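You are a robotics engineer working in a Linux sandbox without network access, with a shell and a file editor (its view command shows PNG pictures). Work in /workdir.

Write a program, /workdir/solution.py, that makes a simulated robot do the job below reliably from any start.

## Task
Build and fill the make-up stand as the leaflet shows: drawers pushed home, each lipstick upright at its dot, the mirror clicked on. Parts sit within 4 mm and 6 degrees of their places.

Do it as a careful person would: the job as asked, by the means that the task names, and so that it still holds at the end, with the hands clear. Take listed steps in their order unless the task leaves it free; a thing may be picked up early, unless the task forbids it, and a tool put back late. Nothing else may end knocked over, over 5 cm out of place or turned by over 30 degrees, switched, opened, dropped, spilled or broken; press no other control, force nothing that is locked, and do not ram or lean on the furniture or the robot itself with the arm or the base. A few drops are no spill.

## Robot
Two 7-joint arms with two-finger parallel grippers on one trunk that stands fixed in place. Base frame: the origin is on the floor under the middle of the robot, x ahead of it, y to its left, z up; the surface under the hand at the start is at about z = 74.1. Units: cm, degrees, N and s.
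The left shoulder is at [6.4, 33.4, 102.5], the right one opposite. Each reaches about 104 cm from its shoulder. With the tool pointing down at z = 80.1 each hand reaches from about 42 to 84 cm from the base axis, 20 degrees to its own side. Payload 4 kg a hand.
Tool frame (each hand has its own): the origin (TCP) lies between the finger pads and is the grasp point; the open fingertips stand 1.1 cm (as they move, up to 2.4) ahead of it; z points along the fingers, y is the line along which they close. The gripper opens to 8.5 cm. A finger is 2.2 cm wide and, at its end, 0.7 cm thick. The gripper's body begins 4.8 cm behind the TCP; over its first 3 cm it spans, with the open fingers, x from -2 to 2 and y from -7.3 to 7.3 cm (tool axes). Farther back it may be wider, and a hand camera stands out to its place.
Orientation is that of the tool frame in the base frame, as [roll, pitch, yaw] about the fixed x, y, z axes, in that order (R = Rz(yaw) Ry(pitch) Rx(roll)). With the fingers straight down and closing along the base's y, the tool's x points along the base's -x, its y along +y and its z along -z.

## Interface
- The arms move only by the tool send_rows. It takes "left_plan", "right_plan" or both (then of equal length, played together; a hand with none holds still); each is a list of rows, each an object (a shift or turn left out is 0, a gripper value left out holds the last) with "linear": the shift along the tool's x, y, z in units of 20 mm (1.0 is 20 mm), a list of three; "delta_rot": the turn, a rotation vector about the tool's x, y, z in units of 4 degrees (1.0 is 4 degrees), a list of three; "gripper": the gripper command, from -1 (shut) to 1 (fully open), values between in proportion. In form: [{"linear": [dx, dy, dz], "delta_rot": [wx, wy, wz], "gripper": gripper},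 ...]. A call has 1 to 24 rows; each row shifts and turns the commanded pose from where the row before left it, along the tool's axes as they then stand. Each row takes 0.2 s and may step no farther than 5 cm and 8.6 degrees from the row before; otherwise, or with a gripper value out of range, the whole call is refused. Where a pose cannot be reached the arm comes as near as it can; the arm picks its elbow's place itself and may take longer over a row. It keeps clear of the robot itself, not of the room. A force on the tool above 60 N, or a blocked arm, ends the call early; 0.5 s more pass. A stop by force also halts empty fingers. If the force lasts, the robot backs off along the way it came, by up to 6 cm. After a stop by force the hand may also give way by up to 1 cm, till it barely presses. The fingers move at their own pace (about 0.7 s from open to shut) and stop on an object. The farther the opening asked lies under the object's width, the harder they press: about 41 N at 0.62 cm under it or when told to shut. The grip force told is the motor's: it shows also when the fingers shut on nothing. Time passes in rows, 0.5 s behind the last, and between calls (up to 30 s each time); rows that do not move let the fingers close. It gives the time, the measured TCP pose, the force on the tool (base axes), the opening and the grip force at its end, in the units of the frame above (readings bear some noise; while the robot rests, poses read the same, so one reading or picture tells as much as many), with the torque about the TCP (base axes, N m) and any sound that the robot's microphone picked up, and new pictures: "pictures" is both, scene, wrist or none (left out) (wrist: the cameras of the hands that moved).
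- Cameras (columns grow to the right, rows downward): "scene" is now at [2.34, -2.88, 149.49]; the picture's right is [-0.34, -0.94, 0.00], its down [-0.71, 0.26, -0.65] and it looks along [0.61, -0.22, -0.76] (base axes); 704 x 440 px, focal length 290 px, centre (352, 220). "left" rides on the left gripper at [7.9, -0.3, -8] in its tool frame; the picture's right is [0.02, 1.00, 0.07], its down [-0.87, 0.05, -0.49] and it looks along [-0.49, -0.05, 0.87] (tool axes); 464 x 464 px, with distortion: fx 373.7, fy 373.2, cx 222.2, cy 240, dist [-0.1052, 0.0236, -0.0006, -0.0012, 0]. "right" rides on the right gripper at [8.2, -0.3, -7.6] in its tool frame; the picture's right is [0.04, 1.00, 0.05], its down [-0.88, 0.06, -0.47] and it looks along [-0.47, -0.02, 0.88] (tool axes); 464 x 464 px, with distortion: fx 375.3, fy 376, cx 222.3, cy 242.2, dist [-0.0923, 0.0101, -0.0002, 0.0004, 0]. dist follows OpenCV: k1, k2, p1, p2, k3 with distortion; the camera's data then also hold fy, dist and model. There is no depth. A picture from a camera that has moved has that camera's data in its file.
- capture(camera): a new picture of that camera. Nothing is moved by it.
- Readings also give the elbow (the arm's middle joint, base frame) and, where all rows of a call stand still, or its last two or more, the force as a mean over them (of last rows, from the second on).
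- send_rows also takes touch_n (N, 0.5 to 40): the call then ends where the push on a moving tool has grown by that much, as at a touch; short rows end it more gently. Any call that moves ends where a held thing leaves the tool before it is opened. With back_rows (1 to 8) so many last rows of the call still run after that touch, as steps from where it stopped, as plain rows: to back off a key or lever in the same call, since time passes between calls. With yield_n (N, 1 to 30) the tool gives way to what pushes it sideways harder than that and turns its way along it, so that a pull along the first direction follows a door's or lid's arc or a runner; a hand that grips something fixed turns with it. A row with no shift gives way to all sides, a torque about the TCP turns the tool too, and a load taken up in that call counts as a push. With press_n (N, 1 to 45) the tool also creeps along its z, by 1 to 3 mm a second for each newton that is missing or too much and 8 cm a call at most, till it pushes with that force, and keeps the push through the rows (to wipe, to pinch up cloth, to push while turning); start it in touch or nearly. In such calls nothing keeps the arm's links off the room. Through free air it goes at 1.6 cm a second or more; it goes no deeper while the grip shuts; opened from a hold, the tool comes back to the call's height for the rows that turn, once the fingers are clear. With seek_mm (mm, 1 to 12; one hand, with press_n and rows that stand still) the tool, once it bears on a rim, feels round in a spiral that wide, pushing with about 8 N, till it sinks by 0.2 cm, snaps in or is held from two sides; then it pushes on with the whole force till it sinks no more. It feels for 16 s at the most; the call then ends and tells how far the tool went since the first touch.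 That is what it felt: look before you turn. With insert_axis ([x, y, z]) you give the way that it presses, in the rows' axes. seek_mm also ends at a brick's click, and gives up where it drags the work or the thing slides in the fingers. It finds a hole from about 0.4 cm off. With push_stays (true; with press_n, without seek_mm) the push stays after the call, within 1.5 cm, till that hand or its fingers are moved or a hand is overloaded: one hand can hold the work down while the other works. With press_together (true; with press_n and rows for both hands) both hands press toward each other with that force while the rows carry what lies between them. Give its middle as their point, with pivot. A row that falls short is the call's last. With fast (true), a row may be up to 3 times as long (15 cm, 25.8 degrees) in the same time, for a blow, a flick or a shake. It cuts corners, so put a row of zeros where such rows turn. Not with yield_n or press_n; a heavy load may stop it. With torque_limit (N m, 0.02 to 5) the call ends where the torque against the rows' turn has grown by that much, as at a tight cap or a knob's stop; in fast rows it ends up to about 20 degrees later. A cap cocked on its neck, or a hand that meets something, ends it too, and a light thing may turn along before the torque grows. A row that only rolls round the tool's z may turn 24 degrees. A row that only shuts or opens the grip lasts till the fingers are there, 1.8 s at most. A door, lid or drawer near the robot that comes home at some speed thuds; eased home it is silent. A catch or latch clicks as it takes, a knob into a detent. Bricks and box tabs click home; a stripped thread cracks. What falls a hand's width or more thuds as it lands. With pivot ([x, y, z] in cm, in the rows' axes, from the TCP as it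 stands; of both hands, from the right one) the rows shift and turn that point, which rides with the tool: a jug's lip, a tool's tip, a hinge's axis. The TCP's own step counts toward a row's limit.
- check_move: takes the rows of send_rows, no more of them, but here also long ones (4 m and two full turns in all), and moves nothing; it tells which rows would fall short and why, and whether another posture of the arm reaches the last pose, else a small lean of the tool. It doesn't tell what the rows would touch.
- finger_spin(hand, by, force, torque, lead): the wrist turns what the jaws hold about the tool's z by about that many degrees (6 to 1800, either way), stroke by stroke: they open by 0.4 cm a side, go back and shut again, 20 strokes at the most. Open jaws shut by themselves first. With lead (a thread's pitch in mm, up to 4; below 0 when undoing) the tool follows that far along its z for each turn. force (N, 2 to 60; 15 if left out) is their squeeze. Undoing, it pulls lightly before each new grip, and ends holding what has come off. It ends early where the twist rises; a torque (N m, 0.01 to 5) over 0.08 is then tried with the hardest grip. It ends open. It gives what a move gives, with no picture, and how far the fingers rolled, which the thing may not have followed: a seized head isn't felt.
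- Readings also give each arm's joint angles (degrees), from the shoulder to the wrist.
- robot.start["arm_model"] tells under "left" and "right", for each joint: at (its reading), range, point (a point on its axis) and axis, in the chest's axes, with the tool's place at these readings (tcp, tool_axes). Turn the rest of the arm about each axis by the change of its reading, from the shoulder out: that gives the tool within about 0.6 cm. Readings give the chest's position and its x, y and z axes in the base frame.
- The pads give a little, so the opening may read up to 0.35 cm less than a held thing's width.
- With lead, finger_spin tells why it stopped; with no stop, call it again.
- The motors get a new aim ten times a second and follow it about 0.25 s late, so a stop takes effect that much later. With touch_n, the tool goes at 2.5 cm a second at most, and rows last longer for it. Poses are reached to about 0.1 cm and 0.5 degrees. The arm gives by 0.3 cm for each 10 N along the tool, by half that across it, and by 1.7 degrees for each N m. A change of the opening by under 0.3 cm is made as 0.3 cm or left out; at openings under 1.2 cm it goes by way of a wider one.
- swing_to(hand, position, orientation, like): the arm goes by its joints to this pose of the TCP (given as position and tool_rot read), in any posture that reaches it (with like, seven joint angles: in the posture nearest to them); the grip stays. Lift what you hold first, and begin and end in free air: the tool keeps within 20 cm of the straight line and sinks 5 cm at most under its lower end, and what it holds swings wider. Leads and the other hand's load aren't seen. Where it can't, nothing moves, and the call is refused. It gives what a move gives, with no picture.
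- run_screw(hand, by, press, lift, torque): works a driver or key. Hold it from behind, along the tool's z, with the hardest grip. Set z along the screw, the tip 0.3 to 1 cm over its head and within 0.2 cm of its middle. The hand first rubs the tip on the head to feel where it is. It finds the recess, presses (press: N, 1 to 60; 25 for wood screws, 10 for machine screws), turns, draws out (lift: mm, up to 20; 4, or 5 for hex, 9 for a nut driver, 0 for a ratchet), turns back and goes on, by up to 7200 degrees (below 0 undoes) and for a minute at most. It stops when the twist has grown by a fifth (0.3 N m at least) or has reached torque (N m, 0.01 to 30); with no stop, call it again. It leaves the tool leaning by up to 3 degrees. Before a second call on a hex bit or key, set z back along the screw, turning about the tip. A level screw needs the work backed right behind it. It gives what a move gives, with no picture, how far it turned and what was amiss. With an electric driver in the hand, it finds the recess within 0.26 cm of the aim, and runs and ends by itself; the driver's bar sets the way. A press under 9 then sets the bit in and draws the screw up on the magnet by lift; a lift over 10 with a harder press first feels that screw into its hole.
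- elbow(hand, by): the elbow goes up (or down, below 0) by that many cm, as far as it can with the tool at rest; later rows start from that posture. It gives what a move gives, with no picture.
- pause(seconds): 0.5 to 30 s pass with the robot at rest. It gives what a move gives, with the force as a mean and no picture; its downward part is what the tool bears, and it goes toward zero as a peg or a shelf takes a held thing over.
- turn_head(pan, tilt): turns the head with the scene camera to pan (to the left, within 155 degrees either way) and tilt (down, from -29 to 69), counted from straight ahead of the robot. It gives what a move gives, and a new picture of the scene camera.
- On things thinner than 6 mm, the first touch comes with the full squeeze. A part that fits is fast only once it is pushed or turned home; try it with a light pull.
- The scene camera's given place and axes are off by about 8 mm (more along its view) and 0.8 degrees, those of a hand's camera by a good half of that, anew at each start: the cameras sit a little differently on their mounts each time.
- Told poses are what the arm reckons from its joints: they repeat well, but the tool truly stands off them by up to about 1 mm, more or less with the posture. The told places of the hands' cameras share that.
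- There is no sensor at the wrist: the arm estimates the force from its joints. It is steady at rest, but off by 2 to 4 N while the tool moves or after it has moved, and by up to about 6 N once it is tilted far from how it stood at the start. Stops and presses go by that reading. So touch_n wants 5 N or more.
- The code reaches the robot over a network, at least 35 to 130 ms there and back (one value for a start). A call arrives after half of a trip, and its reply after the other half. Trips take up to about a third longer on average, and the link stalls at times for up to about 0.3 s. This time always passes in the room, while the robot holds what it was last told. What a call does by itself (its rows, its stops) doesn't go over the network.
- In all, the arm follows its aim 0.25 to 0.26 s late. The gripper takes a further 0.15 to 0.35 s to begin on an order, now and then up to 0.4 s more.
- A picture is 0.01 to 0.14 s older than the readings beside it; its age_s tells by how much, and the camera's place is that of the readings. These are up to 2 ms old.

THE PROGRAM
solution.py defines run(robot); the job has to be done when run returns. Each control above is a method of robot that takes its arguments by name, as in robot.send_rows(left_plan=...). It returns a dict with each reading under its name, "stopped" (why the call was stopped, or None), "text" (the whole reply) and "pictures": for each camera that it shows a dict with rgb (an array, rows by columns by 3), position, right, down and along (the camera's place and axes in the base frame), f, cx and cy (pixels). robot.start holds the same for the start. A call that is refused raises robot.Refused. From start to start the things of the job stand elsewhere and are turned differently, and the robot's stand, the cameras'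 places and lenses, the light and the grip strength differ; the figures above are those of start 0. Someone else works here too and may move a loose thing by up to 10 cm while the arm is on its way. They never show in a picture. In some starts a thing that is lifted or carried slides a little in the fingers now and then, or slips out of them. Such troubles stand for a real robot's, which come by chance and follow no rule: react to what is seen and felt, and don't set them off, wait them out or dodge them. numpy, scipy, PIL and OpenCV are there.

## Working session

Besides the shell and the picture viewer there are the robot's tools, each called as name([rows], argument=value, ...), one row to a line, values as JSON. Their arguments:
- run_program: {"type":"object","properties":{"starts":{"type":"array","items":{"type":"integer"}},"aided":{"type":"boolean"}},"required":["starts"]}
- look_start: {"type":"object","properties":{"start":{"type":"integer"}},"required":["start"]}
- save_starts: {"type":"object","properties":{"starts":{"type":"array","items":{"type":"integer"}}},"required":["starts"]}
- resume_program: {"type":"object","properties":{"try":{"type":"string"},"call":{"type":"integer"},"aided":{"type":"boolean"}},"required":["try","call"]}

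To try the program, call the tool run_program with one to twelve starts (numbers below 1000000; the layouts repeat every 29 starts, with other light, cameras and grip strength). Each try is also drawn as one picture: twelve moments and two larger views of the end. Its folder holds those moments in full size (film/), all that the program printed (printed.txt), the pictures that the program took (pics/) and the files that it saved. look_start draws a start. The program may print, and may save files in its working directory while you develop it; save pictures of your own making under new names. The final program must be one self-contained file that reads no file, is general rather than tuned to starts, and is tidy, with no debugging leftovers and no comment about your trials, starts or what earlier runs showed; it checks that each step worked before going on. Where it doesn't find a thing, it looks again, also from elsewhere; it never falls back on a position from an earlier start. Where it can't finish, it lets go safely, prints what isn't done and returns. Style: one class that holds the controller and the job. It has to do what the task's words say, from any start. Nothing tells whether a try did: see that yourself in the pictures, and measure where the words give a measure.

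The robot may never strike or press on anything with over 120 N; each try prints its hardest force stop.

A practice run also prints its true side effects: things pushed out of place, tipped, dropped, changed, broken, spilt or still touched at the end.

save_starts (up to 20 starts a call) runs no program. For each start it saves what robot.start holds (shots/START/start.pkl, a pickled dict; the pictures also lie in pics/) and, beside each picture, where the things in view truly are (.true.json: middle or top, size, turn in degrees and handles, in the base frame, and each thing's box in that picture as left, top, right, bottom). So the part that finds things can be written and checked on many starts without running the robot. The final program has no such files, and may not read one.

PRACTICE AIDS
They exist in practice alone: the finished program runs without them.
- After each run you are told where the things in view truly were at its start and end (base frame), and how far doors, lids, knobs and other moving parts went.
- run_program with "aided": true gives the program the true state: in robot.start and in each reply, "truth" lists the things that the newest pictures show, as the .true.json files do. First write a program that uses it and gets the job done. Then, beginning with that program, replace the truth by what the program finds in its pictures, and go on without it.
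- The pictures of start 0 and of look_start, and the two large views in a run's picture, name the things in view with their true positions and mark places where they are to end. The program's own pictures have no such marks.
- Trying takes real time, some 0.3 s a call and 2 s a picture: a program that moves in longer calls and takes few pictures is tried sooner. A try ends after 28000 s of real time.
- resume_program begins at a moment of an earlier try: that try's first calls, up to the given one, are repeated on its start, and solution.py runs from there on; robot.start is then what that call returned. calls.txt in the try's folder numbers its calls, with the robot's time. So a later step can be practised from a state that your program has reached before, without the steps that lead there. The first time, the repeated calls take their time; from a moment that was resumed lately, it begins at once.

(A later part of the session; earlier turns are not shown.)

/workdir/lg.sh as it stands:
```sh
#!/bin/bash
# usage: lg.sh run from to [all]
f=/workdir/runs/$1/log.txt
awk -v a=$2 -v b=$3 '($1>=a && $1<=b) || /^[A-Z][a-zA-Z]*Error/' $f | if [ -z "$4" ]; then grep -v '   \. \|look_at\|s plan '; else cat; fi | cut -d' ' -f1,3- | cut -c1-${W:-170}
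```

```bash
cd /workdir && cat src/m_job.py src/z_log.py build.py sub.py dev.py
```

```text
    # ------------------------------------------------------------ the job

    def loose(self, name=None):
        return [item for item in excluding(self.things, self.stand) if name in (None, item.name) and not item.hand]

    def lay_out_places(self):
        """The places of all parts, each with its step in the leaflet and its pose on the part that carries it."""
        def add(step, name, host, *seat):
            seat = pose(np.array(seat) * self.scale)
            self.places.append(Record(step=step, name=name, host=host, seat=seat, on_base=host.on_base @ seat, part=None))
            return self.places[-1]

        base = Record(part=self.base, on_base=pose())
        for x in SLOTS:
            add(2, 'upright', base, x, SLOT_Y, BASE_TOP - TAB)
        add(3, 'back panel', base, 0, GROOVE_Y, BASE_TOP - TAB)
        deck = add(4, 'deck', base, 0, SLOT_Y, BASE_TOP + STOREY)
        for x in BAYS:
            add(5, 'drawer', base, x, DRAWER_Y, BASE_TOP)
        for shade, x in zip(SHADES, HOLES):
            add(6, shade + ' lipstick', deck, x, HOLE_Y, HOLE_FLOOR)
        for name, xs in CUPS.items():
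            for x in xs:
                add(7, name, deck, x, CUP_Y, DECK_TOP)
        add(9, 'mirror', add(8, 'post', deck, 0, CUP_Y, DECK_TOP), 0, 0, POST_TOP)

    def open_places(self):
        return [place for place in self.places if not place.part]

    def plan_delivery(self, places):
        """The cheapest plan to fill one of the places, or None."""
        best = None
        for planner, place in itertools.product((self.plan_carry, self.plan_handover), places):
            for part in self.loose(place.name):
                ends, extra = [seat_of(place)], lambda hold: 0.
                if place.name == 'drawer':
                    ends, entry = [ends[0] @ shift(y=-out * self.scale) for out in RELEASES], ends[0] @ shift(0, -DRAWN_OUT * self.scale, .15)
                    points = self.obstacles(self.stand + [part])
                    if self.clearance(part.shape, [entry @ shift(0, y, z) for y, z in ((0, 0), (3, 0), (0, 4))], points, 1) < .6:
                        continue

                    def extra(hold):
                        cost = 2 * hold.place + self.strain(hold.hand, (entry @ hold.grip.frame)[None])[0]
                        return cost + self.fit_hand(part, entry, hold.grip, points)[0] if cost < np.inf else cost

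                limit = best.cost if best else np.inf
                plan = planner(part, ends, extra, limit) if planner == self.plan_carry or limit > HANDOVER + 8 else None
                if plan:
                    best, part.place = plan, place
        return best

    def plan_step(self):
        """A plan to fill one of the places that come next in the leaflet, or else to make room for that."""
        step = min(place.step for place in self.open_places())
        places = [place for place in self.open_places() if place.step == step]
        plan = self.plan_delivery(places)
        if plan:
            log_plan(plan, plan.part, 'CHOSEN')  #D
            return plan
        floor_plan = [(item, points) for item, points in self.floor_plan() if self.movable(item)]
        wanted = KDTree(np.vstack([points for item, points in self.floor_plan() if item and item.name == places[0].name]))
        blockers = self.in_the_way(floor_plan, [self.base.pose] * (places[0].name == 'drawer'), FORECOURT, 1.)
        blockers = blockers or [item for item, points in floor_plan if 0 < wanted.query(points)[0].min() < 4]
        blockers = blockers or [item for item in self.loose(places[0].name) if not item.stays]
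        if not blockers:
            raise RuntimeError(f'no hand can bring the {places[0].name} to its place')
        return self.plan_aside(min(blockers, key=lambda item: item.shape.radius))

    def read_dots(self):
        """Gives each hole in the holder to the lipstick whose colour its dot has."""
        deck, places = self.landmark(), [place for place in self.places if place.name.endswith('lipstick')]
        dots = np.array([(x, DOT_Y, HOLDER_TOP) for x in HOLES]) * self.scale
        middles, spreads = np.array([COLOURS[shade] for shade in SHADES]).transpose(1, 0, 2)
        views = self.look_round(apply(deck.pose, dots.mean(0)), 30, 2)
        self.measure_at_stand(views, [], [])
        misfit = np.zeros((len(dots), len(SHADES)))
        for view in views:
            points = apply(deck.pose, dots)
            found = sample(tones(view), project(view, camera_of(view), points))
            misfit += visible(view, points, self.things)[:, None] * norm((found[:, None] - middles) / spreads, axis=2)
        if not misfit.all():
            raise RuntimeError('the dots are not all in sight')
        for place, shade in zip(places, linear_sum_assignment(misfit)[1]):
            place.name = SHADES[shade] + ' lipstick'
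        log('DOTS', [place.name[:4] for place in places], np.diag(misfit), (misfit + 99 * np.eye(6)).min(1))  #D
        self.dots_read = True

    def carry_out(self, plan):
        part, hand = plan.part, plan.put.hand
        self.fetch(plan)
        if not part.place:
            return self.set_down(part, plan.put)
        self.heard = ''
        (self.slide_in if part.name == 'drawer' else self.insert)(part, plan.put)
        if part.name == 'mirror':
            self.click_on(part)
        self.let_go(hand, plan.put.opening)
        if part.name != 'drawer':
            self.look_over(part, hand)
            if not self.seated(part):
                raise RuntimeError(f'the {part.name} does not sit right')
        return self.put_in(part)

    def put_in(self, part):
        self.stand.append(part)
        part.place.part = part

    def open_drawers(self):
        return [part for part in self.stand if part.name == 'drawer' and not self.seated(part)]

    def advance(self):
        """Does the next piece of the work."""
        if not any(map(self.held, SIDES)):
            self.plan = None
            if self.open_drawers():
                return self.push_home(self.open_drawers()[0])
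            if self.landmark() is not self.base and not self.dots_read:
                return self.read_dots()
            self.way = (self.way or self.plan_stand()) if self.stand[-1].name == 'upright' else None
            rest = (self.way or [])[1:]
            blockers = list(filter(self.movable, self.in_the_way(self.floor_plan(), rest, FOOTPRINT, 1.3)))
            hold = rest and not blockers and self.plan_drag()
            if hold:
                return self.drag(hold)
            self.plan = self.plan_aside(blockers[0]) if blockers else self.plan_step()
            if not self.approach(self.plan.part, self.plan.take):
                return None
        elif self.plan.part.place and self.plan.part.name != 'drawer':
            part, put = self.plan.part, self.plan.put
            self.plan.put = self.best_hold(part, self.holds(part, put.hand, [seat_of(part.place)], put.grip), self.obstacles()) or put
        return self.carry_out(self.plan)

    # ------------------------------------------------------------ mishaps

    def still_there(self, item, views):
        """Whether a thing is about where it was, if need be by a closer look; brings its pose up to date."""
        before, upward = item.pose, abs(item.pose[2, :3])
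        spread = self.spread(item, np.r_[.25 - .15 * upward, 1 + upward])
        result = fit(item, views, spread, self.things)
        log('still', item.name, result.support, result.amount, difference(before, item.pose))  #D
        if result.support > SURE + .1 and result.amount > 15:
            return True
        item.pose = before
        views = self.look_round(apply(before, item.shape.centre), 22 + item.shape.radius, 2)
        if self.measure(views, [item], [spread])[0] > SURE:
            return True
        item.pose = before
        return support(sightings(views, [item], self.things))[1] < 15

    def take_out(self, item):
        """Notes that a thing has no place in the stand."""
        self.stand = excluding(self.stand, [item])
        for place in self.places:
            place.part = None if place.part is item else place.part

    def lose(self, item):
        item.pose, item.hand = self.where(item), None
        self.take_out(item)
        self.things = excluding(self.things, [item])
        self.lost.append(item)

    def inspect_stand(self, views):
        """Checks that the stand is where it was, and that each part on top or in front sits in its place."""
        landmark = self.landmark()
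        before, parts = landmark.pose, list(itertools.takewhile(lambda part: part is not landmark, self.stand[::-1]))
        close = self.look_round(before[:3, 3] + 3 * Z, 36, 4)
        views += close
        after = landmark.pose if self.still_there(landmark, close) else None
        if after is None:
            known, self.things = self.things, excluding(self.things, self.stand)
            try:
                after = self.find(landmark.name, views, before[:3, 3], [(shift(z=before[2, 3] - self.height), 0.)], .28).pose
            finally:
                self.things = known
        landmark.pose = before
        self.shift_stand(after @ inverse(before))
        self.measure_at_stand(close, [], [])
        covered = any(deck.pose[2, 3] > self.height + STOREY for deck in self.loose('deck'))
        for part in () if covered else parts:
            if not self.still_there(part, close):
                self.lose(part)
            elif not self.seated(part) and part.name not in ('drawer', 'mirror'):
                log('UNSEATED', part.name, self.misplacement(part))  #D
                self.take_out(part)

    def find_again(self, item, views):
        """Finds a thing that has gone from where it was, be it standing, leaning, lying or fallen into its seat."""
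        kind, near = self.kinds[item.name], np.r_[apply(item.pose, item.shape.centre)[:2], self.height + 2]
        close = self.look_round(near, 32, 3)
        views += close
        if self.awaited(item) and apart(item.pose, seat_of(item.place))[0] < 13:
            outs = range(13 if item.name == 'drawer' else 1)
            self.best_guess(close, item, [seat_of(item.place) @ shift(y=-out) for out in outs], 2 * IN_STAND)
            if self.measure(close, [item], [IN_STAND])[0] > SURE + .05:
                return self.things.append(item)
        stances = [(kind.stance, kind.sunk)] + [(resting(kind.shape, fall), 0.) for fall in kind.falls]
        stances += [(shift(z=BASE_TOP) @ stance, 0.) for stance, _ in stances if abs(stance[2, 2]) < .1]
        found = self.find(item.name, views, near, stances, height_doubt=.4, tilt_doubt=6)
        found.pose[2, 3] += max(self.height - apply(found.pose, kind.shape.corners)[..., 2].min(), 0)
        log('REFOUND', found.name, found.pose)  #D
        log_fit(self, 'refound', views[-3:], [found])  #D

    def awaited(self, item):
        """Whether the place that a thing was last meant for is ready and free."""
        return item.place and item.place.host.part and not item.place.part

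    def take_stock(self):
        """Looks at the whole table again after a mishap, and finds what has fallen or has been moved."""
        for item in self.held('left') + self.held('right'):
            if self.opening(item.hand) < .06:
                self.lose(item)
            elif item.name != 'drawer' and self.room(item.hand, self.aims[item.hand], self.obstacles()) < .2:  # still in a seat
                self.move(item.hand, shift(z=4) @ self.aims[item.hand], step=.4, touch_n=20)
        self.park_both()
        views = self.sweep()
        self.inspect_stand(views)
        for item in self.loose():
            if item.name != 'leaflet' and not self.still_there(item, views):
                self.lose(item)
        while self.lost:
            self.find_again(self.lost[0], views)
            self.lost.pop(0)
        for item in filter(self.awaited, self.loose()):
            in_bay = item.name == 'drawer' and (abs(self.misplacement(item)) < [1, 12.5, 1, 12, 5, 8]).all()
            if in_bay or self.seated(item) and (item.name != 'mirror' or self.clicked()):
                self.put_in(item)
        if self.way and len(self.way) > 1:
            self.way = None
        for item in self.held('left') + self.held('right'):
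            if self.plan.failures > 2 or item.place and item.place.step > self.open_places()[0].step:
                self.lay_down(item)

    def lay_down(self, item):
        """Puts a held thing on a free spot of the table, standing or else lying."""
        for fall in self.rests(item):
            spots, costs = self.free_spots(item, fall)
            put = self.best_hold(item, self.holds(item, item.hand, spots, item.grip), self.obstacles(),
                                 extra=lambda hold: costs[hold.place])
            if put:
                return self.set_down(item, put)
        raise RuntimeError(f'the {item.name} cannot be put down')

    def withdraw(self):
        """Lets go of what the hands hold, at worst where it first bears on something, and takes the arms out of the way."""
        for hand in SIDES:
            for item in self.held(hand):
                with contextlib.suppress(*self.troubles):
                    self.lay_down(item)
            with contextlib.suppress(*self.troubles):
                if self.held(hand):
                    self.move(hand, shift(z=self.height + 3 - self.aims[hand][2, 3]) @ self.aims[hand], step=.5, touch_n=7)
                    self.let_go(hand, self.opening(hand) + 2)
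        with contextlib.suppress(*self.troubles):
            self.park_both()

    def work(self):
        """Goes on with the job from wherever it stands."""
        if not self.stand:
            self.survey()
            self.size_grips()
            self.stand = [self.base]
            self.lay_out_places()
        for _ in range(3 * len(self.places)):
            if self.open_places() or self.open_drawers():
                log_point(self, len(self.stand))  #D
                self.advance()
        log_point(self, 'end')  #D
        self.plan = None
        self.inspect_stand([])
        log('FINAL', *[w for part in self.stand[1:] for w in (part.name[:4], round(norm(self.misplacement(part)[:3]), 2), round(norm(self.misplacement(part)[3:])))])  #D
        if self.open_places() or self.open_drawers():
            raise RuntimeError('a part is not in its place')

    def run(self):
        checked, mishaps = False, []  # for each mishap, how many parts were in place
        while not checked and mishaps.count(len(self.stand)) < ATTEMPTS and len(mishaps) < 5 * ATTEMPTS:
            try:
                if mishaps and self.stand:
                    self.take_stock()
                self.work()
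                checked = True
            except self.troubles as trouble:
                print(f'Mishap: {trouble}.')
                log('MISHAP', trouble, '>'.join(f.name for f in traceback.extract_tb(trouble.__traceback__)[1:])); log_point(self, 'mishap')  #D
                mishaps.append(len(self.stand))
                if self.plan:
                    self.plan.take.grip.cost += 4
                    self.plan.failures += 1
        self.withdraw()
        undone = [item.name for item in self.open_drawers() + self.open_places()] if self.stand else ['the whole stand']
        undone = undone[:1] + [f'{len(undone) - 1} more'] * (len(undone) > 1)  #D
        print('The stand is built and filled.' if checked else f'Not done: {", ".join(undone) or "the last check"}.')


# ---------------------------------------------------------------- development only
import pickle, time, os, traceback
np.set_printoptions(precision=2, suppress=True, linewidth=200)
LOG = Record(file=None, t0=time.time(), calls=0, shots=0, talk=False)


def log(*words):
    def text(w):
        if isinstance(w, (float, np.floating)): return f'{w:.2f}'
        if isinstance(w, np.ndarray) and w.shape == (4, 4): return text(np.r_[w[:3, 3], Rotation.from_matrix(w[:3, :3]).as_euler('xyz', degrees=True).round(1)])
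        if isinstance(w, np.ndarray): return '[' + ' '.join(f'{x:g}' for x in (w.ravel().round(2) + 0.)) + ']'
        return str(w)
    print(f'{LOG.calls} {time.time() - LOG.t0:.0f}s', *map(text, words), file=LOG.file, flush=True)


def log_play(self, paths, opening, options):
    if LOG.file:
        for h in paths:
            t = self.tool(h)
            log('   .', h[0], len(paths[h]), t[:3, 3], 'err', t[:3, 3] - self.aims[h][:3, 3], apart(t, self.aims[h])[1], 'F', np.array(self.state[h + '_wrist_force']),
                'open', self.opening(h), options or '', (self.state['stopped'] or '').replace('; the commanded pose is now the measured one', '').replace('the force on the tool changed by as much as was asked', 'touch'), *[l for l in self.state['text'].split('\n') if 'sound' in l or 'heard' in l or 'click' in l or 'thud' in l])


def log_survey(self, views):
    if LOG.file:
        pickle.dump({k: v for k, v in self.__dict__.items() if k not in ('robot', 'troubles')}, open('world.pkl', 'wb'))


def log_plan(plan, part, tag='plan'):
    if LOG.file or LOG.talk:
        log(tag, part.name, *([w for h in (plan.take, plan.put) for w in (h.hand, h.grip.point, h.grip.lean, h.cost, h.opening)] + ['meet', plan.meeting and plan.meeting.offered, 'cost', plan.cost] if plan else [None]))


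def log_point(self, *words):
    if LOG.file:
        pickle.dump({k: v for k, v in self.__dict__.items() if k not in ('robot', 'troubles')}, open(f'state_{LOG.calls}.pkl', 'wb')); log('POINT', *words)


def log_drop(self, part):
    wanted = eval(open('/workdir/drops.txt').read()).get(os.getcwd().split('_start')[-1], {})
    key = part.name.split()[-1] if 'lipstick' in part.name else part.name.split()[0]
    if key in wanted and key not in self.__dict__.setdefault('dropped', []) and part.place:
        self.dropped.append(key); hand = part.hand; rise, side, tilt = wanted[key]
        way = unit((self.base.pose[:3, 3] - self.aims[hand][:3, 3]) * [1, 1, 0])
        self.move(hand, shift(z=rise) @ self.aims[hand], pose(side * way + rise * Z) @ self.aims[hand] @ turn(X, tilt))
        self.set_opening(hand, self.opening(hand) + 1.5); self.set_opening(hand, 0); log('DROPPED', part.name, self.where(part))


def overlay(view, all_seen, k=2):
    im = cv2.resize((255 * (view.rgb[:, :, ::-1] / 255) ** .8).astype(np.uint8), None, fx=k, fy=k, interpolation=cv2.INTER_CUBIC)
    for s in all_seen:
        if s.view is view:
            match(s, 1.)
            for p, o, w in zip(s.pixels, s.offsets, s.strength):
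                cv2.circle(im, tuple(np.rint(((p + .5) * k - .5) * 8).astype(int).tolist()), 9, (0, 255, 0) if abs(o) < 1.2 and w > .4 else (0, 0, 255), -1, cv2.LINE_AA, 3)
    return im


def log_fit(self, tag, views, items):
    if LOG.file and views:
        os.makedirs('fits', exist_ok=True)
        seen = sightings(views, items, self.things)
        cv2.imwrite(f'fit_{LOG.calls:04d}_{tag}.jpg', np.hstack([overlay(v, seen) for v in views]), [1, 88])
        light = [Record(**{**v.__dict__, 'smooth': None, 'tones': None, 'rgb': cv2.imencode('.png', v.rgb)[1], 'hands': [(h.hand, 2 * abs(h.shape.points[:, 1]).min()) for h in v.hands]}) for v in views]
        every = self.things + excluding(items, self.things)
        with open('fits.pkl', 'ab') as f:
            pickle.dump(dict(call=LOG.calls, tag=tag, views=light, scale=self.scale, height=self.height, items=[[t is i for t in every].index(True) for i in items],
                             things=[(t.name, t.pose, t.hand, t.sunk) for t in every]), f)


class Recorder:
    def __init__(self, robot):
        self.robot, self.start, self.Refused = robot, robot.start, robot.Refused
        self.file = open('tape.pkl', 'wb'); self.keep('start', {}, robot.start)

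    def keep(self, name, kw, reply):
        reply = dict(reply, pictures={k: dict(p, rgb=cv2.imencode('.png', p['rgb'])[1]) for k, p in (reply.get('pictures') or {}).items()})
        pickle.dump((name, kw, reply), self.file); self.file.flush()

    def __getattr__(self, name):
        def call(**kw):
            reply = getattr(self.robot, name)(**kw); LOG.calls += 1; self.keep(name, kw, reply)
            return reply
        return call
import glob,sys,re
src=''.join(open(f).read() for f in sorted(glob.glob('/workdir/src/[a-y]_*.py')) if 't_mot' not in f)
if 'final' in sys.argv:
    src=''.join(l for l in src.splitlines(True) if not l.rstrip().endswith('#D'))+'\n\ndef run(robot):\n    StandBuilder(robot).run()\n'
else:
    entry=(sys.argv[1:] or ['run'])[0]
    src+=open('/workdir/src/z_log.py').read()+(open('/workdir/extra.py').read() if entry!='run' else '')+f'''

def run(robot):
    LOG.file = open('log.txt', 'w'); LOG.t0 = time.time()
    if robot.start.get('time_s', 1) > 0:
        builder = StandBuilder.__new__(StandBuilder); path = open('/workdir/resume.txt').read().strip()
        builder.__dict__.update(pickle.load(open(path, 'rb')), robot=Recorder(robot), troubles=(RuntimeError, LookupError, ValueError, robot.Refused)); log('resumed', path)
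        LOG.calls = int(path.split('_')[-1][:-4]) if 'state_' in path else 0
    else:
        builder = StandBuilder(Recorder(robot))
    try:
        builder.{entry}()
    except Exception:
        log(traceback.format_exc()); print(traceback.format_exc()[-120:])
    print('calls', LOG.calls, 'real', round(time.time() - LOG.t0))
'''
open('/workdir/solution.py','w').write(src); compile(src,'solution.py','exec'); print(len(src.splitlines()),'lines')
def sub(f,a,b,n=1):
    f='/workdir/'+f if '.' in f else __import__('glob').glob(f'/workdir/src/{f}_*.py')[0]
    s=open(f).read(); assert s.count(a)==n or (n==0 and a in s),(f,s.count(a),a); open(f,'w').write(s.replace(a,b))
def redef(f,name,text):
    """replace a function or method by name"""
    import re,glob
    f=glob.glob(f'/workdir/src/{f}_*.py')[0]; L=open(f).read().split('\n')
    i=[k for k,l in enumerate(L) if re.match(r'( {4})?def '+name+r'\(',l)]; assert len(i)==1,(name,i); i=i[0]
    ind=len(L[i])-len(L[i].lstrip()); j=i+1
    while j<len(L) and (not L[j].strip() or len(L[j])-len(L[j].lstrip())>ind): j+=1
    while not L[j-1].strip(): j-=1
    new=text.strip('\n').split('\n') if text.strip() else []
    if not new:
        while j<len(L) and not L[j].strip(): j+=1
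    open(f,'w').write('\n'.join(L[:i]+new+L[j:]))
import glob,pickle,time,sys
for _f in sorted(glob.glob('/workdir/src/[a-e]_*.py')): exec(compile(open(_f).read(),_f,'exec'))
open('/tmp/cls.py','w').write(''.join(open(f).read() for f in sorted(glob.glob('/workdir/src/[f-m]_*.py'))))
for _f in ('/tmp/cls.py','/workdir/src/z_log.py'): exec(compile(open(_f).read(),_f,'exec'))
def wire(im,view,body,F,k=1,col=(0,255,255)):
    C=camera_of(view)
    for P in apply(F,body.corners):
        if apply(inverse(C),P)[:,2].min()>1: cv2.polylines(im,[cv2.convexHull((project(view,C,P)*k).astype(np.int32))],True,col,1,cv2.LINE_AA)
def sheet(ims,cols,f='/workdir/v/a.jpg'):
    ims=list(ims)
    while len(ims)%cols: ims.append(0*ims[0])
    cv2.imwrite(f,np.vstack([np.hstack(ims[i:i+cols]) for i in range(0,len(ims),cols)]),[1,92])
def ray(v,u):
    K=np.array([[v.focal[0],0,v.centre[0]],[0,v.focal[1],v.centre[1]],[0,0,1]])
    x=cv2.undistortPoints(np.array([[u]],float),K,np.array(v.lens,float))[0,0];C=camera_of(v);return C[:3,3],unit(C[:3,:3]@np.r_[x,1])
def plan_map(p,extra=()):
    im=cv2.cvtColor(np.uint8(p.table*110),8)
    def put(P,col):
        c=np.clip(np.rint((P[:,:2]-GRID_ORIGIN)/CELL).astype(int),0,np.array(GRID_CELLS)-1); im[c[:,0],c[:,1]]=col
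    put(p.holders,(0,0,255))
    for t in p.things: put(apply(p.where(t),t.shape.skin),{'post':(0,255,0),'mirror':(255,0,255)}.get(t.name,(0,255,255)))
    for P,col in extra: put(P,col)
    return im[::-1,::-1].copy()
from tape import tape
class Replay:
    """plays back a recorded run; raises EOFError where the calls differ"""
    class Refused(Exception): pass
    def __init__(self,run):
        self.T=tape(run); self.i=0; self.start=self.dec(self.T[0][2])
    def dec(self,r): return dict(r,pictures={k:dict(p,rgb=cv2.imdecode(p['rgb'],1)) for k,p in r['pictures'].items()})
    def __getattr__(self,name):
        def call(**kw):
            self.i+=1; LOG.calls=self.i
            if self.i>=len(self.T) or self.T[self.i][0]!=name: raise EOFError((self.i,name))
            return self.dec(self.T[self.i][2])
        return call
def tape_views(p,run,upto=9999):
    """all views of a run, made for builder p"""
    R=Replay(run); out=[]; keep=p.state,p.robot; p.robot=R
    for i,(n,kw,r) in enumerate(R.T[:upto+1]):
        if n=='capture': R.i=i-1; v=p.picture(kw['camera']); v.call=i; out.append(v)
        else: p.state=r
    p.state,p.robot=keep; return out
def world(run):
    R=Replay(run); p=StandBuilder(R); p.__dict__.update(pickle.load(open(glob.glob(f'/workdir/runs/{run}*/world.pkl')[0],'rb'))); return p
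def old_world(i):
    import vt
    D=vt.survey(i,'010' if i in (9,25) else '011'); p=StandBuilder(Record(start=D[0])); p.__dict__.update(pickle.load(open(f'/workdir/w/{i}.pkl','rb'))); V=[]
    for s in D[1:]:
        p.state=s; p.robot.capture=lambda camera: p.state; V+=[p.picture(h) for h in SIDES]
    return p,V
def crops(p,V,t,centre=None,half=None,n=8,size=200,draw=True):
    """zoomed crops of a thing in the views that show it"""
    c=apply(placed(t,V[0]),t.shape.centre if centre is None else centre); half=half or t.shape.radius*1.1; out=[]
    for v in sorted(V,key=lambda v:norm(v.told[:3,3]-c)):
        if t.hand: c=apply(placed(t,v),t.shape.centre if centre is None else centre)
        C=camera_of(v,t)
        if inside(v,project(v,C,c)) and visible(v,c[None],[])[0] or t.hand:
            u=project(v,C,c); r=half*v.focal[0]/norm(C[:3,3]-c); k=size/2/r
            M=np.array([[k,0,size/2-k*u[0]],[0,k,size/2-k*u[1]]]); im=cv2.warpAffine(np.uint8(255*(v.rgb[:,:,::-1]/255)**.8),M,(size,size),flags=cv2.INTER_CUBIC)
            for s in sightings([v],[t],p.things) if draw else ():
                match(s,1.)
                for q,o,w in zip(s.pixels,s.offsets,s.strength): cv2.circle(im,tuple(np.rint((M@np.r_[q,1])*8).astype(int).tolist()),8,(0,255,0) if abs(o)<1.2 and w>.4 else (0,0,255),-1,cv2.LINE_AA,3)
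            out.append(im)
    return (out+[np.zeros((size,size,3),np.uint8)]*n)[:n]
def offline(i,run):
    p=StandBuilder(Replay(run)); p.__dict__.update(pickle.load(open(f'/workdir/w/{i}.pkl','rb'))); return p,tape_views(p,run,60)
def ready(f):
    """a builder from a saved world, with the present kinds, as after the survey"""
    d=pickle.load(open(f,'rb')); p=StandBuilder.__new__(StandBuilder); p.__dict__.update(d); s=p.scale; p.kinds=all_kinds(); p.scale=1.; p.resize(s)
    p.things=[t for t in p.things if t]
    for t in p.things: t.shape=p.kinds[t.name].shape
    p.holders=p.holders[KDTree([item.pose[:2, 3] for item in p.things if p.kinds[item.name].stance[2, 3]]).query(p.holders[:,:2])[0] < 6]
    p.stand=[]; p.pushes=[]; p.awkward=[]; p.way=p.plan=None; p.lost=[]; p.heard=''; p.dots_read=False
    for t in p.things: t.stays=False; t.place=None
    if 'margins' not in d:
        patch=cv2.fillConvexPoly(0*p.table,cv2.convexHull(np.int32(cells_of(p.obstacles(p.loose('leaflet')))).T[:,::-1].copy()),1); p.margins=CELL*cv2.distanceTransform(patch|p.table&cv2.dilate(patch,np.ones((70,70))),cv2.DIST_L2,3)
    p.size_grips(); p.stand=[p.base]; p.places=[]; p.lay_out_places(); p.settled=False; return p
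def draw_plan(p,way=(),k=3.2):
    im=np.zeros((int(75*k),int(150*k),3),np.uint8); px=lambda P:np.int32(np.c_[(80-P[:,1])*k,(105-P[:,0])*k])
    for u in px(GRID_ORIGIN+CELL*np.argwhere(p.margins>0)): cv2.circle(im,tuple(u.tolist()),1,(60,60,60),-1)
    for t,P in p.floor_plan():
        for u in px(P): cv2.circle(im,tuple(u.tolist()),1,(0,0,255) if not t else (255,150,255) if p.movable(t) else (0,200,200),-1)
    for F,col in zip([p.base.pose]+list(way[-1:]),((255,255,255),(0,255,0))):
        for A in (FOOTPRINT,FORECOURT): cv2.polylines(im,[px(apply(F,np.array([(A[0,i],A[1,j],0) for i,j in ((0,0),(0,1),(1,1),(1,0))])*p.scale))],True,col,2 if A is FOOTPRINT else 1)
    for h in SIDES: cv2.circle(im,tuple(px(shoulder(h)[None])[0].tolist()),int(70*k),(255,120,0))
    return im
def load_fits(run):
    out=[]
    with open(glob.glob(f'/workdir/runs/{run.rstrip("/")}/fits.pkl')[0],'rb') as f:
        while True:
            try: out.append(pickle.load(f))
            except EOFError: return out
_K={}
def revive(d):
    """(builder-like record, views, items) of a saved fit, with the present shapes"""
    if d['scale'] not in _K:
        _K[d['scale']]=all_kinds()
        for n,k in _K[d['scale']].items(): rescale(k.shape,1 if n=='leaflet' else d['scale'])
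    p=StandBuilder.__new__(StandBuilder); p.kinds=_K[d['scale']]; p.scale=d['scale']; p.height=d['height']; p.things=[]
    for n,F,h,s in d['things']: t=thing(n,p.kinds[n].shape,F,h); t.sunk=s; p.things.append(t)
    V=[]
    for v in d['views']:
        v=Record(**vars(v)); v.rgb=cv2.imdecode(v.rgb,1); v.smooth=cv2.GaussianBlur(v.rgb.astype(np.float32),(0,0),.7); v.hands=[thing('hand',hand_shape(round(o,2)),pose(),h) for h,o in v.hands]; V.append(v)
    return p,V,[p.things[i] for i in d['items']]
def fit_at(run,call): return revive([d for d in load_fits(run) if d['call']==call][0])
```

```bash
cd /workdir && W=220 ./lg.sh 041_start48 760 812 all | cut -c1-220; cat t_swing.py; cat stats.py | head -40
```

```text
760    . l 9 [46.87 -5.83 101.64] err [0.1 -0.04 0.12] 0.20 F [0.3 0.2 -0.2] open 8.51  
761    . l 8 [45.84 -15.02 105.2] err [0.04 -0.08 0.05] 0.21 F [1.1 -0.5 1] open 8.51  
762 look_at left 17.66
763 look_at left 22.09
765    . l 11 [45.78 -2 98.97] err [0.16 0.01 0.08] 0.16 F [0.1 0.8 -0.8] open 8.51  
766    . l 10 [57.93 1.14 103] err [0.17 0 0.15] 0.19 F [1.2 0.7 0.4] open 8.51  
767 still deck 0.69 1782.11 [-0.01 -0.01 -0.04 0.11 -0.02 0.05]
767 measure deck 0.70 [-0.03 0 0.05 -0.04 0.02 0] [-0.03 0.02 0.04 0 0 -0.05] [-0.04 0.02 0.04 0.01 0 -0.05] [0.03 0 0.01 0.02 0.01 0.05]
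767 still powder brush 0.84 115.30 [0.03 0 0.02 0.15 0.13 0]
767 still powder brush 0.86 107.11 [0 0 0.02 0.08 0.25 0]
767 still shadow brush 0.82 121.72 [-0.06 0.01 0.01 -0.2 -0.11 0]
767 still shadow brush 0.89 116.41 [-0.02 0 0 0.1 0.27 0]
767 still coral lipstick 0.73 161.91 [0.07 -0.02 0.02 -0.32 -0.43 0]
767 still ruby lipstick 0.72 149.35 [-0.02 -0.05 -0.01 -0.36 -0.07 0]
767 still plum lipstick 0.68 162.32 [0.08 -0.03 -0.01 -0.08 -0.58 0]
767 still onyx lipstick 0.77 152.95 [-0.03 -0.03 -0.01 -0.14 0.24 0]
767 still rose lipstick 0.76 162.85 [0.05 0.01 0 0.13 -0.35 0]
767 still cocoa lipstick 0.63 158.13 [-0.09 -0.04 -0.01 -0.29 0.4 0]
767 still drawer 0.57 80.14 [0.09 0.16 -0.03 -0.22 -0.28 -0.95]
767 look_at left 29.29
769    . l 11 [46.84 -11.73 96.87] err [0.11 0.01 0.08] 0.36 F [1.5 0.1 -0.9] open 8.51  
770    . l 9 [44.31 -22.65 94.81] err [0.13 0.03 0.09] 0.10 F [0.7 -0.2 0.3] open 8.51  
771 look_at left 29.34
773    . l 8 [51.64 -14.59 92.51] err [0.18 0.01 0.07] 0.13 F [1.4 0 -0.5] open 8.51  
774    . l 6 [60.05 -11.56 96.96] err [0.1 0 0.08] 0.27 F [1.1 0.1 0.6] open 8.51  
775 measure drawer 0.82 [0.05 -0.04 0 -0.17 0.26 -0.38] [-0.01 0 0 0 -0.01 0]
775 still drawer 0.61 141.04 [0 0.02 0.03 0.25 0.22 0.12]
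775 still mirror 0.57 212.05 [-0.02 0.04 -0.03 0.45 0.46 0.57]
775 look_at left 29.26
777    . l 10 [54.03 14.74 95.45] err [0.19 -0.01 0.13] 0.18 F [1.4 -0.8 0.2] open 8.51  
778 look_at left 29.25
780    . l 7 [55.9 22.08 94.71] err [0.18 -0.07 0.13] 0.35 F [1.6 -0.9 -0.6] open 8.51  
781    . l 6 [61.27 29.04 97] err [0.19 -0.06 0.11] 0.18 F [0.4 -0.2 0.1] open 8.51  
782 measure mirror 0.61 [0.01 -0.01 -0.01 -0.03 -0.14 0.03] [0.01 0.02 0.01 -0.03 0 0.01]
784    . r 10 [51.77 -55.92 83.43] err [0.02 0.08 0] 0.43 F [-0.1 -2.8 -1.4] open 0.58  
785 look_at left 33.55
787    . l 10 [62.9 -4.19 96.6] err [0.12 -0.1 0.07] 0.27 F [2.2 -0.6 1.3] open 8.51  
788    . l 8 [50.5 -30.36 97.15] err [0.1 0.07 0.02] 0.22 F [0.1 -0.4 0.5] open 8.51  
789 measure post 0.73 [-0.01 -0.02 -0.17 -0.13 -1.81 -0.08] [0 0 0 0 -0.01 -0.01]
790    . r 5 [52.4 -56.13 83.03] err [0.43 -0.13 1.82] 0.75 F [-3.1 -0.6 27.6] open 0.58  
791    . r 6 [52.67 -56.28 83.02] err [1.01 -0.39 3.09] 1.96 F [-2.1 -0.6 2.1] open 0.58  stopped in row 5 (right hand): the force on the tool passed its limit at 70 N (the readings are from after the stop)
791 MISHAP stopped in row 5 (right hand): the force on the tool passed its limit at 70 N (the readings are from after the stop) take_stock>lay_down>set_down>lower>steer>move>play
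791 POINT mishap
793    . r 2 [51.9 -55.92 83.47] err [-0.07 0.08 -0.14] 0.36 F [0.2 -0.3 -1.9] open 0.58  
794 look_at left 28.34
795 measure post 0.73 [-0.2 0.03 -0.04 -0.12 1.45 0.07] [-0.01 0.01 0 -0.01 -0.02 0]
796    . r 5 [52.32 -56.19 83.04] err [0.32 -0.15 1.8] 0.60 F [-4.8 -0.2 30.8] open 0.58  
797    . r 6 [52.46 -56.32 83.01] err [0.69 -0.4 3.02] 1.45 F [-0.4 -1.7 2] open 0.58  stopped in row 4 (right hand): the force on the tool passed its limit at 66 N (the readings are from after the stop)
798    . r 14 [52.46 -56.29 83.01] err [0 0.03 6.18] 0.13 F [-1.6 -1.2 0.3] open 0.58 {'touch_n': 7} stopped in row 3 (right hand): touch; the commanded pose now lies on the row's line, as far along as the tool got
799    . r 2 [52.46 -56.29 83.01] err [0 0 0] 0.10 F [-0.7 -1.1 0.2] open 2.59  
800    . r 7 [51.16 -56.25 89.93] err [-0.02 -0.02 0.04] 0.00 F [0.2 -0.6 -1] open 2.59  
802    . l 13 [60.85 6.02 107.11] err [0.08 0.05 0.19] 0.25 F [0.6 0.1 0.9] open 8.51  
803    . l 11 [44.03 44.05 108.32] err [0.03 0.05 0.32] 0.37 F [0.6 0.3 -0.3] open 8.51  
805    . r 9 [43.96 -61.63 108.03] err [-0.04 0.01 0.03] 0.14 F [0.4 -0.9 -0.1] open 2.59  
from dev import *
import time
LOG.file=open('/dev/null','w'); import dev; dev.log_fit=lambda *a:None
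for run,call,pt,back in [('040_start36',245,2.7,240),('040_start36',257,2.7,0),('040_start36',321,2.7,0),('040_start36',446,2.7,0),('040_start36',473,3.1,0),('040_start36',462,3.1,0),('040_start37',199,3.1,0)]:
    p,V,items=fit_at(run,call); d=items[0]; p.base=None
    d.grip=Record(point=np.array([0,5.2,pt]),closing=X)
    lean={'040_start36':-5 if call<450 else -10}.get(run,-10)
    gs=[pose(d.grip.point*p.scale)@aligning(Y,X)@turn(Y,lean)@FINGERS_DOWN@turn(Z,f)@shift(z=1-fingertip(2.36*p.scale)) for f in (0,180)]
    d.pose=min(map(inverse,gs),key=lambda g:apart(g,d.pose)[1]); b=d.pose
    p.where=lambda t:placed(t,V[0])
    t=time.time(); ok=p.measure_in_hand(V,d); print(run,call,ok,difference(b,d.pose),support(sightings(V,[d],p.things)),time.time()-t)
import glob,re,collections,numpy as np,sys
S=collections.defaultdict(list)
for f in sorted(sum([glob.glob(f'runs/{r}_*/log.txt') for r in sys.argv[1:]],[])):
    L=[l.split(None,2)[2].strip() if len(l.split())>2 else '' for l in open(f)]
    L=[l for l in L if not l.startswith(('.','look_at','travel','SECOND','TANG','SWING'))]
    for i,l in enumerate(L):
        if l.startswith('measure'):
            m=re.findall(r'([a-z][a-z ]*?) (\d\.\d\d) \[',l[8:])
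            ctx='approach' if L[i-1].startswith(('CHOSEN','DRAG','ASIDE')) else 'placed' if i+1<len(L) and L[i+1].startswith('PLACED') else 'sight' if len(m)>1 else 'other'
            for k,(n,s) in enumerate(m): S[(ctx if k==0 else 'host',n.split()[-1] if 'lip' in n else n.strip())].append((float(s),f[5:-8].replace('start','')))
for k in sorted(S):
    v=sorted(S[k]); a=np.array([x for x,_ in v]); print(f'{k[0]:9}{k[1]:13}',len(a),'med %.2f'%np.median(a),' '.join(f'{x:.2f}({r})' for x,r in v[:6]))
```

```bash
cd /workdir && grep -n -E "CHOSEN post|MISHAP|measure post|SWUNG|short post" runs/041_start48/log.txt | cut -c1-200; W=200 ./lg.sh 041_start48 590 625 all | cut -c1-200
```

```text
741:677 1285s CHOSEN post right [0 0 5.4] -10 4.38 3.50 right [0 0 5.4] -10 3.20 3.50 meet None cost 7.58
745:682 1291s measure post 0.72 [0 0 0 -0.02 -0.01 0.29]
748:682 1291s CHOSEN post right [0 0 5.4] -10 3.68 3.50 right [0 0 5.4] -10 2.61 3.50 meet None cost 6.29
752:687 1296s measure post 0.74 [0.01 0 0 0.01 -0.12 0.49]
762:699 1334s MISHAP the right arm did not follow its way work>advance>carry_out>insert>poise>travel>cross
807:737 1401s MISHAP the right arm did not follow its way work>advance>carry_out>insert>poise>travel>cross
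812:741 1415s MISHAP the right arm did not follow its way take_stock>park_both>park>travel>cross
862:789 1487s measure post 0.73 [-0.01 -0.02 -0.17 -0.13 -1.81 -0.08] [0 0 0 0 -0.01 -0.01]
865:791 1490s MISHAP stopped in row 5 (right hand): the force on the tool passed its limit at 70 N (the readings are from after the stop) take_stock>lay_down>set_down>lower>steer>move>play
869:795 1495s measure post 0.73 [-0.2 0.03 -0.04 -0.12 1.45 0.07] [-0.01 0.01 0 -0.01 -0.02 0]
590    . r 6 [41.36 -40.88 86.25] err [-0.06 -0.01 0.04] 0.16 F [-2 -2 -0.4] open 3.55  
591    . r 4 [40.87 -39.56 82.28] err [-0.17 -0.07 0.02] 0.16 F [-1.3 -1.6 0] open 3.55 {'touch_n': 9} 
592    . r 2 [40.88 -39.56 82.29] err [-0.16 -0.07 0.03] 0.16 F [-1.1 -1.5 0.2] open 1.25  
595    . r 60 [40.9 -39.44 87.59] err [-0.14 0.05 0.03] 0.30 F [-0.4 -2.1 -2.9] open 1.25 {'touch_n': 40} 
597    . l 10 [58.78 0.07 110.35] err [0.16 0.11 0.09] 0.63 F [1.3 -0.8 1.4] open 8.51  
598    . l 10 [55.88 37.59 107.45] err [0.02 0.11 0] 0.48 F [0 0 -2.6] open 8.51  
599    . l 8 [44.1 44.05 108.03] err [0.1 0.05 0.03] 0.36 F [0.6 0.6 -0.5] open 8.51  
601    . r 11 [51.38 -37.09 95.01] err [-0.09 0.07 0.04] 0.16 F [0 -1.4 -1.9] open 1.25  
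602    . r 11 [63.86 -26.58 97.5] err [-0.08 0.09 -0.06] 0.15 F [-0.6 -3.9 -1.4] open 1.25  
603    . r 9 [68.33 -15.79 93.93] err [-0.12 0.06 0.01] 0.31 F [-0.9 -3.2 -0.9] open 1.25  
604 look_at left 39.77
606    . l 8 [64.9 24.55 106.78] err [0.07 0.08 -0.05] 0.58 F [-1.2 0.9 1.1] open 8.51  
607    . l 7 [73.9 12.29 101.72] err [0.08 0.14 -0.03] 0.45 F [1.5 1.3 2.2] open 8.51  
608 measure shadow brush 0.86 [0.13 0 0.11 0.04 -0.05 0] deck 0.70 [-0.02 0.01 0.01 0 -0.02 -0.07] [0.03 0.01 -0.01 -0.03 0.01 0.07]
609    . r 4 [68.42 -15.93 92.46] err [-0.09 0.03 -0.01] 0.33 F [-0.7 -1.6 -0.6] open 1.25  
610    . r 2 [68.51 -15.97 92.45] err [-0.06 0.01 -0.03] 0.56 F [-0.2 -1.8 -0.6] open 1.25  
611    . r 15 [68.49 -15.86 89.62] err [-0.08 0.12 0.17] 0.33 F [-0.9 -4.4 2.8] open 1.25 {'touch_n': 14} 
611 short shadow brush 0.12
612    . r 2 [68.48 -15.86 89.43] err [-0.09 0.12 -0.02] 0.33 F [-0.1 -3.8 -0.5] open 3.55  
613    . r 7 [67.7 -13.52 96.06] err [-0.12 0.16 0.04] 0.30 F [-0.8 -1.9 -0.9] open 3.55  
614 look_at left 42.27
615 measure shadow brush 0.86 [-0.01 0 0.18 0.03 -0.38 0] deck 0.71 [0 0.02 0 0.01 0 0.04] [0.03 0 -0.01 -0.01 0 0.05]
615 PLACED shadow brush [-0.03 -0.07 0.1 -0.26 0.21 0]
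615 POINT 16
615 plan powder brush left [0 0 7] 50 6.17 3.50 left [0 0 7] 50 10.95 3.50 meet None cost 17.12
615 plan powder brush None
615 plan powder brush right [0 0 6] -40 11.40 1.70 right [0 0 6] -40 4.80 3.50 meet None cost 16.20
615 plan powder brush right [0 0 6] -40 5.43 3.50 right [0 0 6] -40 4.80 3.50 meet None cost 10.24
615 CHOSEN powder brush right [0 0 6] -40 5.43 3.50 right [0 0 6] -40 4.80 3.50 meet None cost 10.24
616    . r 2 [67.7 -13.54 96.03] err [-0.12 0.14 0.01] 0.30 F [-0.8 -1.9 -0.8] open 3.55  
618    . r 10 [51.72 -36.78 99.46] err [-0.18 0.14 0.07] 0.06 F [-1.6 -2.6 -0.6] open 3.55  
619    . r 9 [42.65 -40.51 86.47] err [-0.2 0.19 0.02] 0.19 F [-1 0.1 0.3] open 3.55  
620 measure powder brush 0.67 [-0.26 0.08 0 -0.05 -0.09 0]
621    . r 5 [42.57 -38.83 84.35] err [0 -0.02 0.04] 0.25 F [-1.2 -1.9 -2.2] open 3.55  
622    . r 4 [42.55 -36.1 81.15] err [-0.02 0.01 0.05] 0.28 F [-2.8 -2.7 -1.9] open 3.55 {'touch_n': 9} 
623    . r 2 [42.55 -36.1 81.14] err [-0.02 0.01 0.04] 0.05 F [-1.7 -1.3 -1] open 1.25  
```

```bash
cd /workdir && cp runs/041_start48/fit_0789_post.jpg v/a.jpg; ls runs/041_start48 | grep post
```

```text
fit_0682_post.jpg
fit_0687_post.jpg
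fit_0789_post.jpg
fit_0795_post.jpg
```

View /workdir/v/a.jpg

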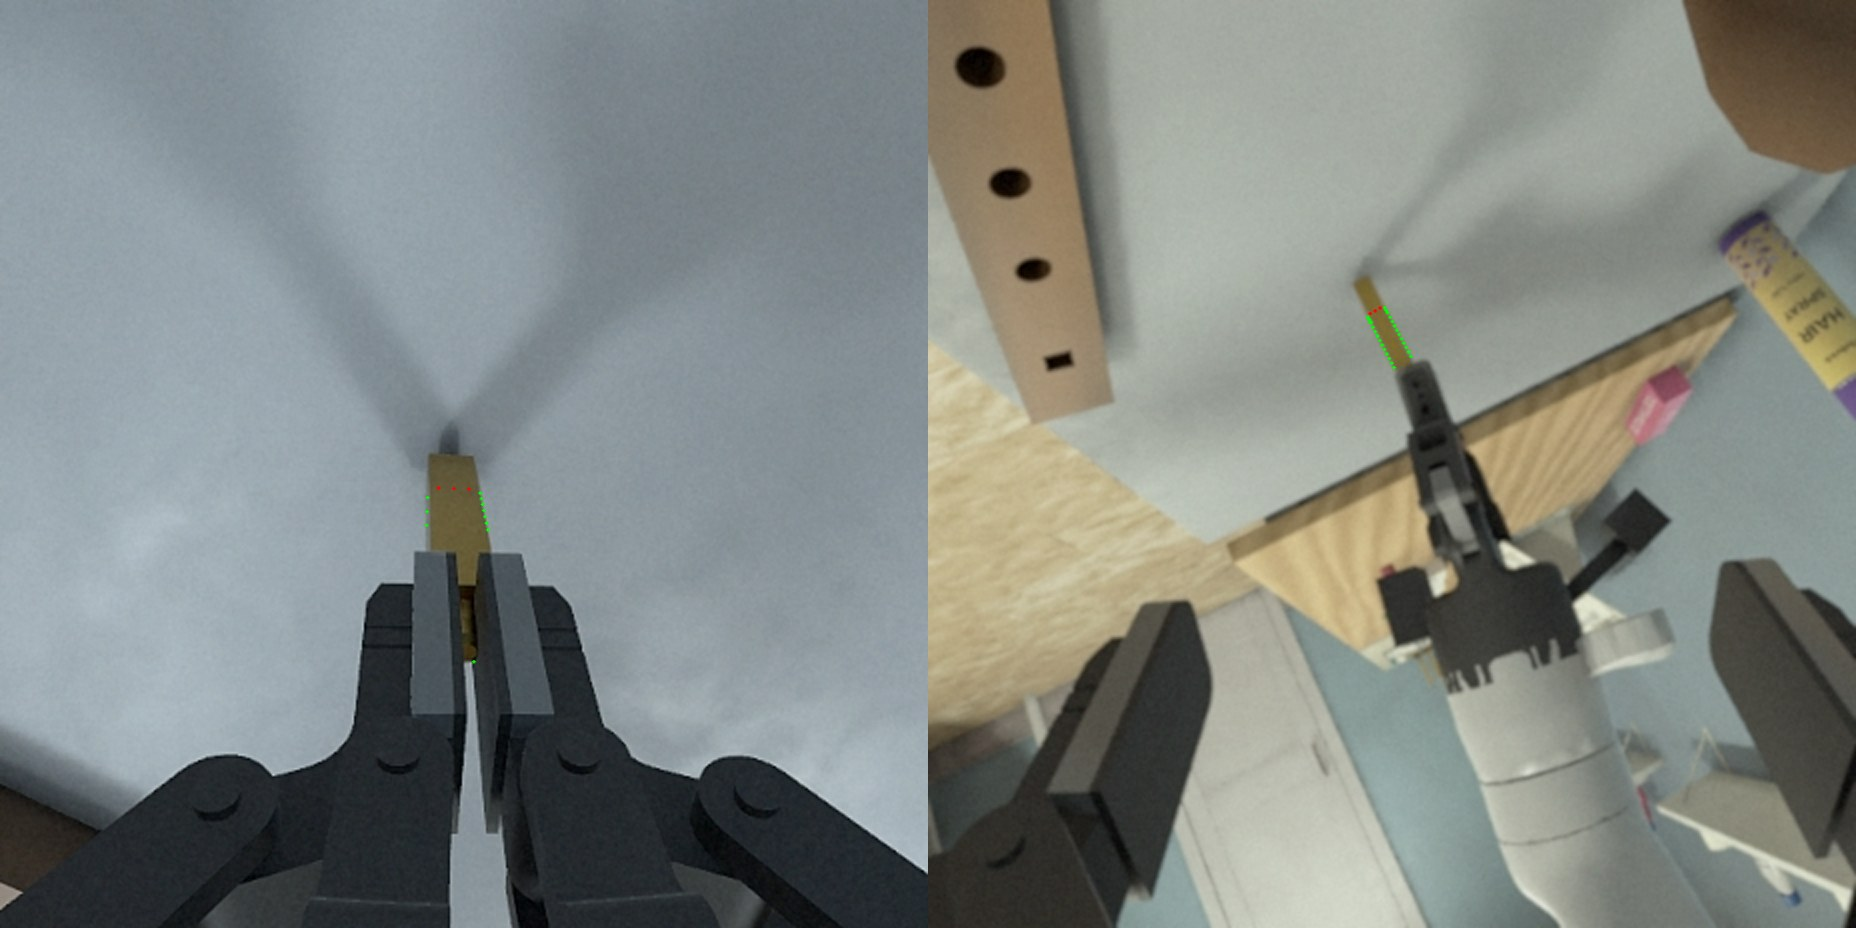

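```bash
cd /workdir && W=230 ./lg.sh 041_start48 682 702 all | cut -c1-230;  W=230 ./lg.sh 041_start48 732 745 all | cut -c1-230
```

```text
682 measure post 0.72 [0 0 0 -0.02 -0.01 0.29]
682 POINT 18
682 plan post right [0 0 5.4] -10 3.68 3.50 right [0 0 5.4] -10 2.61 3.50 meet None cost 6.29
682 CHOSEN post right [0 0 5.4] -10 3.68 3.50 right [0 0 5.4] -10 2.61 3.50 meet None cost 6.29
683    . r 2 [37.88 -46.03 87.7] err [-0.01 0.11 0.03] 0.13 F [-1.2 -2 -0.2] open 3.52  
685    . r 8 [38.7 -45.24 87.63] err [0.1 0.06 0] 0.26 F [-0.7 -2.3 -1.6] open 3.52  
686    . r 6 [39.64 -45.38 87.64] err [0.07 0.04 -0.02] 0.16 F [0.4 -0.8 -0.5] open 3.52  
687 measure post 0.74 [0.01 0 0 0.01 -0.12 0.49]
688    . r 5 [39.21 -45.14 84.82] err [0.07 0.12 -0.08] 0.11 F [0 -0.9 -0.2] open 3.52  
689    . r 4 [38.54 -44.8 80.8] err [0.06 0.13 0.03] 0.11 F [0.1 -1.8 0.7] open 3.52 {'touch_n': 9} 
690    . r 2 [38.54 -44.8 80.8] err [0.06 0.13 0.03] 0.11 F [0.1 -1.4 0.5] open 1.15  
693    . r 60 [38.45 -44.78 86.16] err [-0.03 0.15 0.09] 0.30 F [-1.3 -2.6 -1.6] open 0.58 {'touch_n': 40} 
695    . l 11 [67.3 15.71 107.83] err [0.14 0.01 0.05] 0.15 F [0.8 0 -0.6] open 3.55  
696    . l 10 [44.12 44.04 108.04] err [0.12 0.04 0.04] 0.22 F [1 0.9 -1.5] open 3.55  
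698    . r 12 [56.46 -34.36 102.71] err [0 0.14 0.11] 0.22 F [-1.6 -1.3 -1.8] open 0.58  
699    . r 11 [65.02 -20.29 93.43] err [0.15 0.16 1] 0.73 F [-0.6 0 12.2] open 0.58  
699 ASTRAY right 1.02 0.73 [4 40 -9 72 0 60 37] [64.87 -20.45 92.43 -179.9 -10 47.6]
699 MISHAP the right arm did not follow its way work>advance>carry_out>insert>poise>travel>cross
699 POINT mishap
701    . r 9 [59.3 -43.51 103.62] err [-0.09 -0.03 -0.69] 0.69 F [0.3 -2.1 -1.5] open 0.58  
702    . r 7 [43.99 -61.62 107.91] err [-0.01 0.02 -0.09] 0.14 F [-0.6 -0.5 -1.3] open 0.58  
732    . l 7 [55.9 22.17 94.73] err [0.2 0 0.12] 0.23 F [-0.1 -0.3 0.1] open 8.51  
733    . l 6 [61.22 29.17 97.03] err [0.16 0.05 0.1] 0.24 F [0.5 0.2 0] open 8.51  
734 measure mirror 0.63 [0.01 -0.05 -0.03 -0.36 -0.27 -0.19] [0 0.03 0.01 -0.05 0 0.02]
734 POINT 18
736    . r 12 [59.62 -37.84 108.49] err [0.04 0.06 -0.03] 0.30 F [-1.3 -0.8 0.3] open 0.58  
737    . r 11 [65.31 -20.07 93.41] err [0.06 0.06 1.02] 0.35 F [-2 -2.9 14.2] open 0.58  
737 ASTRAY right 1.03 0.35 [25 55 32 44 -19 94 -136] [65.25 -20.13 92.39 179.7 -10.1 -132.2]
737 MISHAP the right arm did not follow its way work>advance>carry_out>insert>poise>travel>cross
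737 POINT mishap
739    . l 10 [44.11 43.91 108.15] err [0.11 -0.09 0.15] 0.20 F [0.7 0.5 -1.2] open 8.51  
741    . r 11 [59.97 -43.47 104.07] err [-0.11 -0.04 -1] 0.37 F [-0.5 -0.2 -2.1] open 0.58  
741 ASTRAY right 1.01 0.37 [-1 38 20 54 -9 94 -54] [44 -61.64 108 180 0 0]
741 MISHAP the right arm did not follow its way take_stock>park_both>park>travel>cross
741 POINT mishap
743    . r 10 [44.03 -61.62 108.03] err [0.03 0.02 0.03] 0.14 F [0.9 -2.4 -0.9] open 0.58  
744    . l 12 [66.09 7.9 111.94] err [0.09 -0.1 0.11] 0.14 F [1.7 -0.1 0.5] open 8.51  
```

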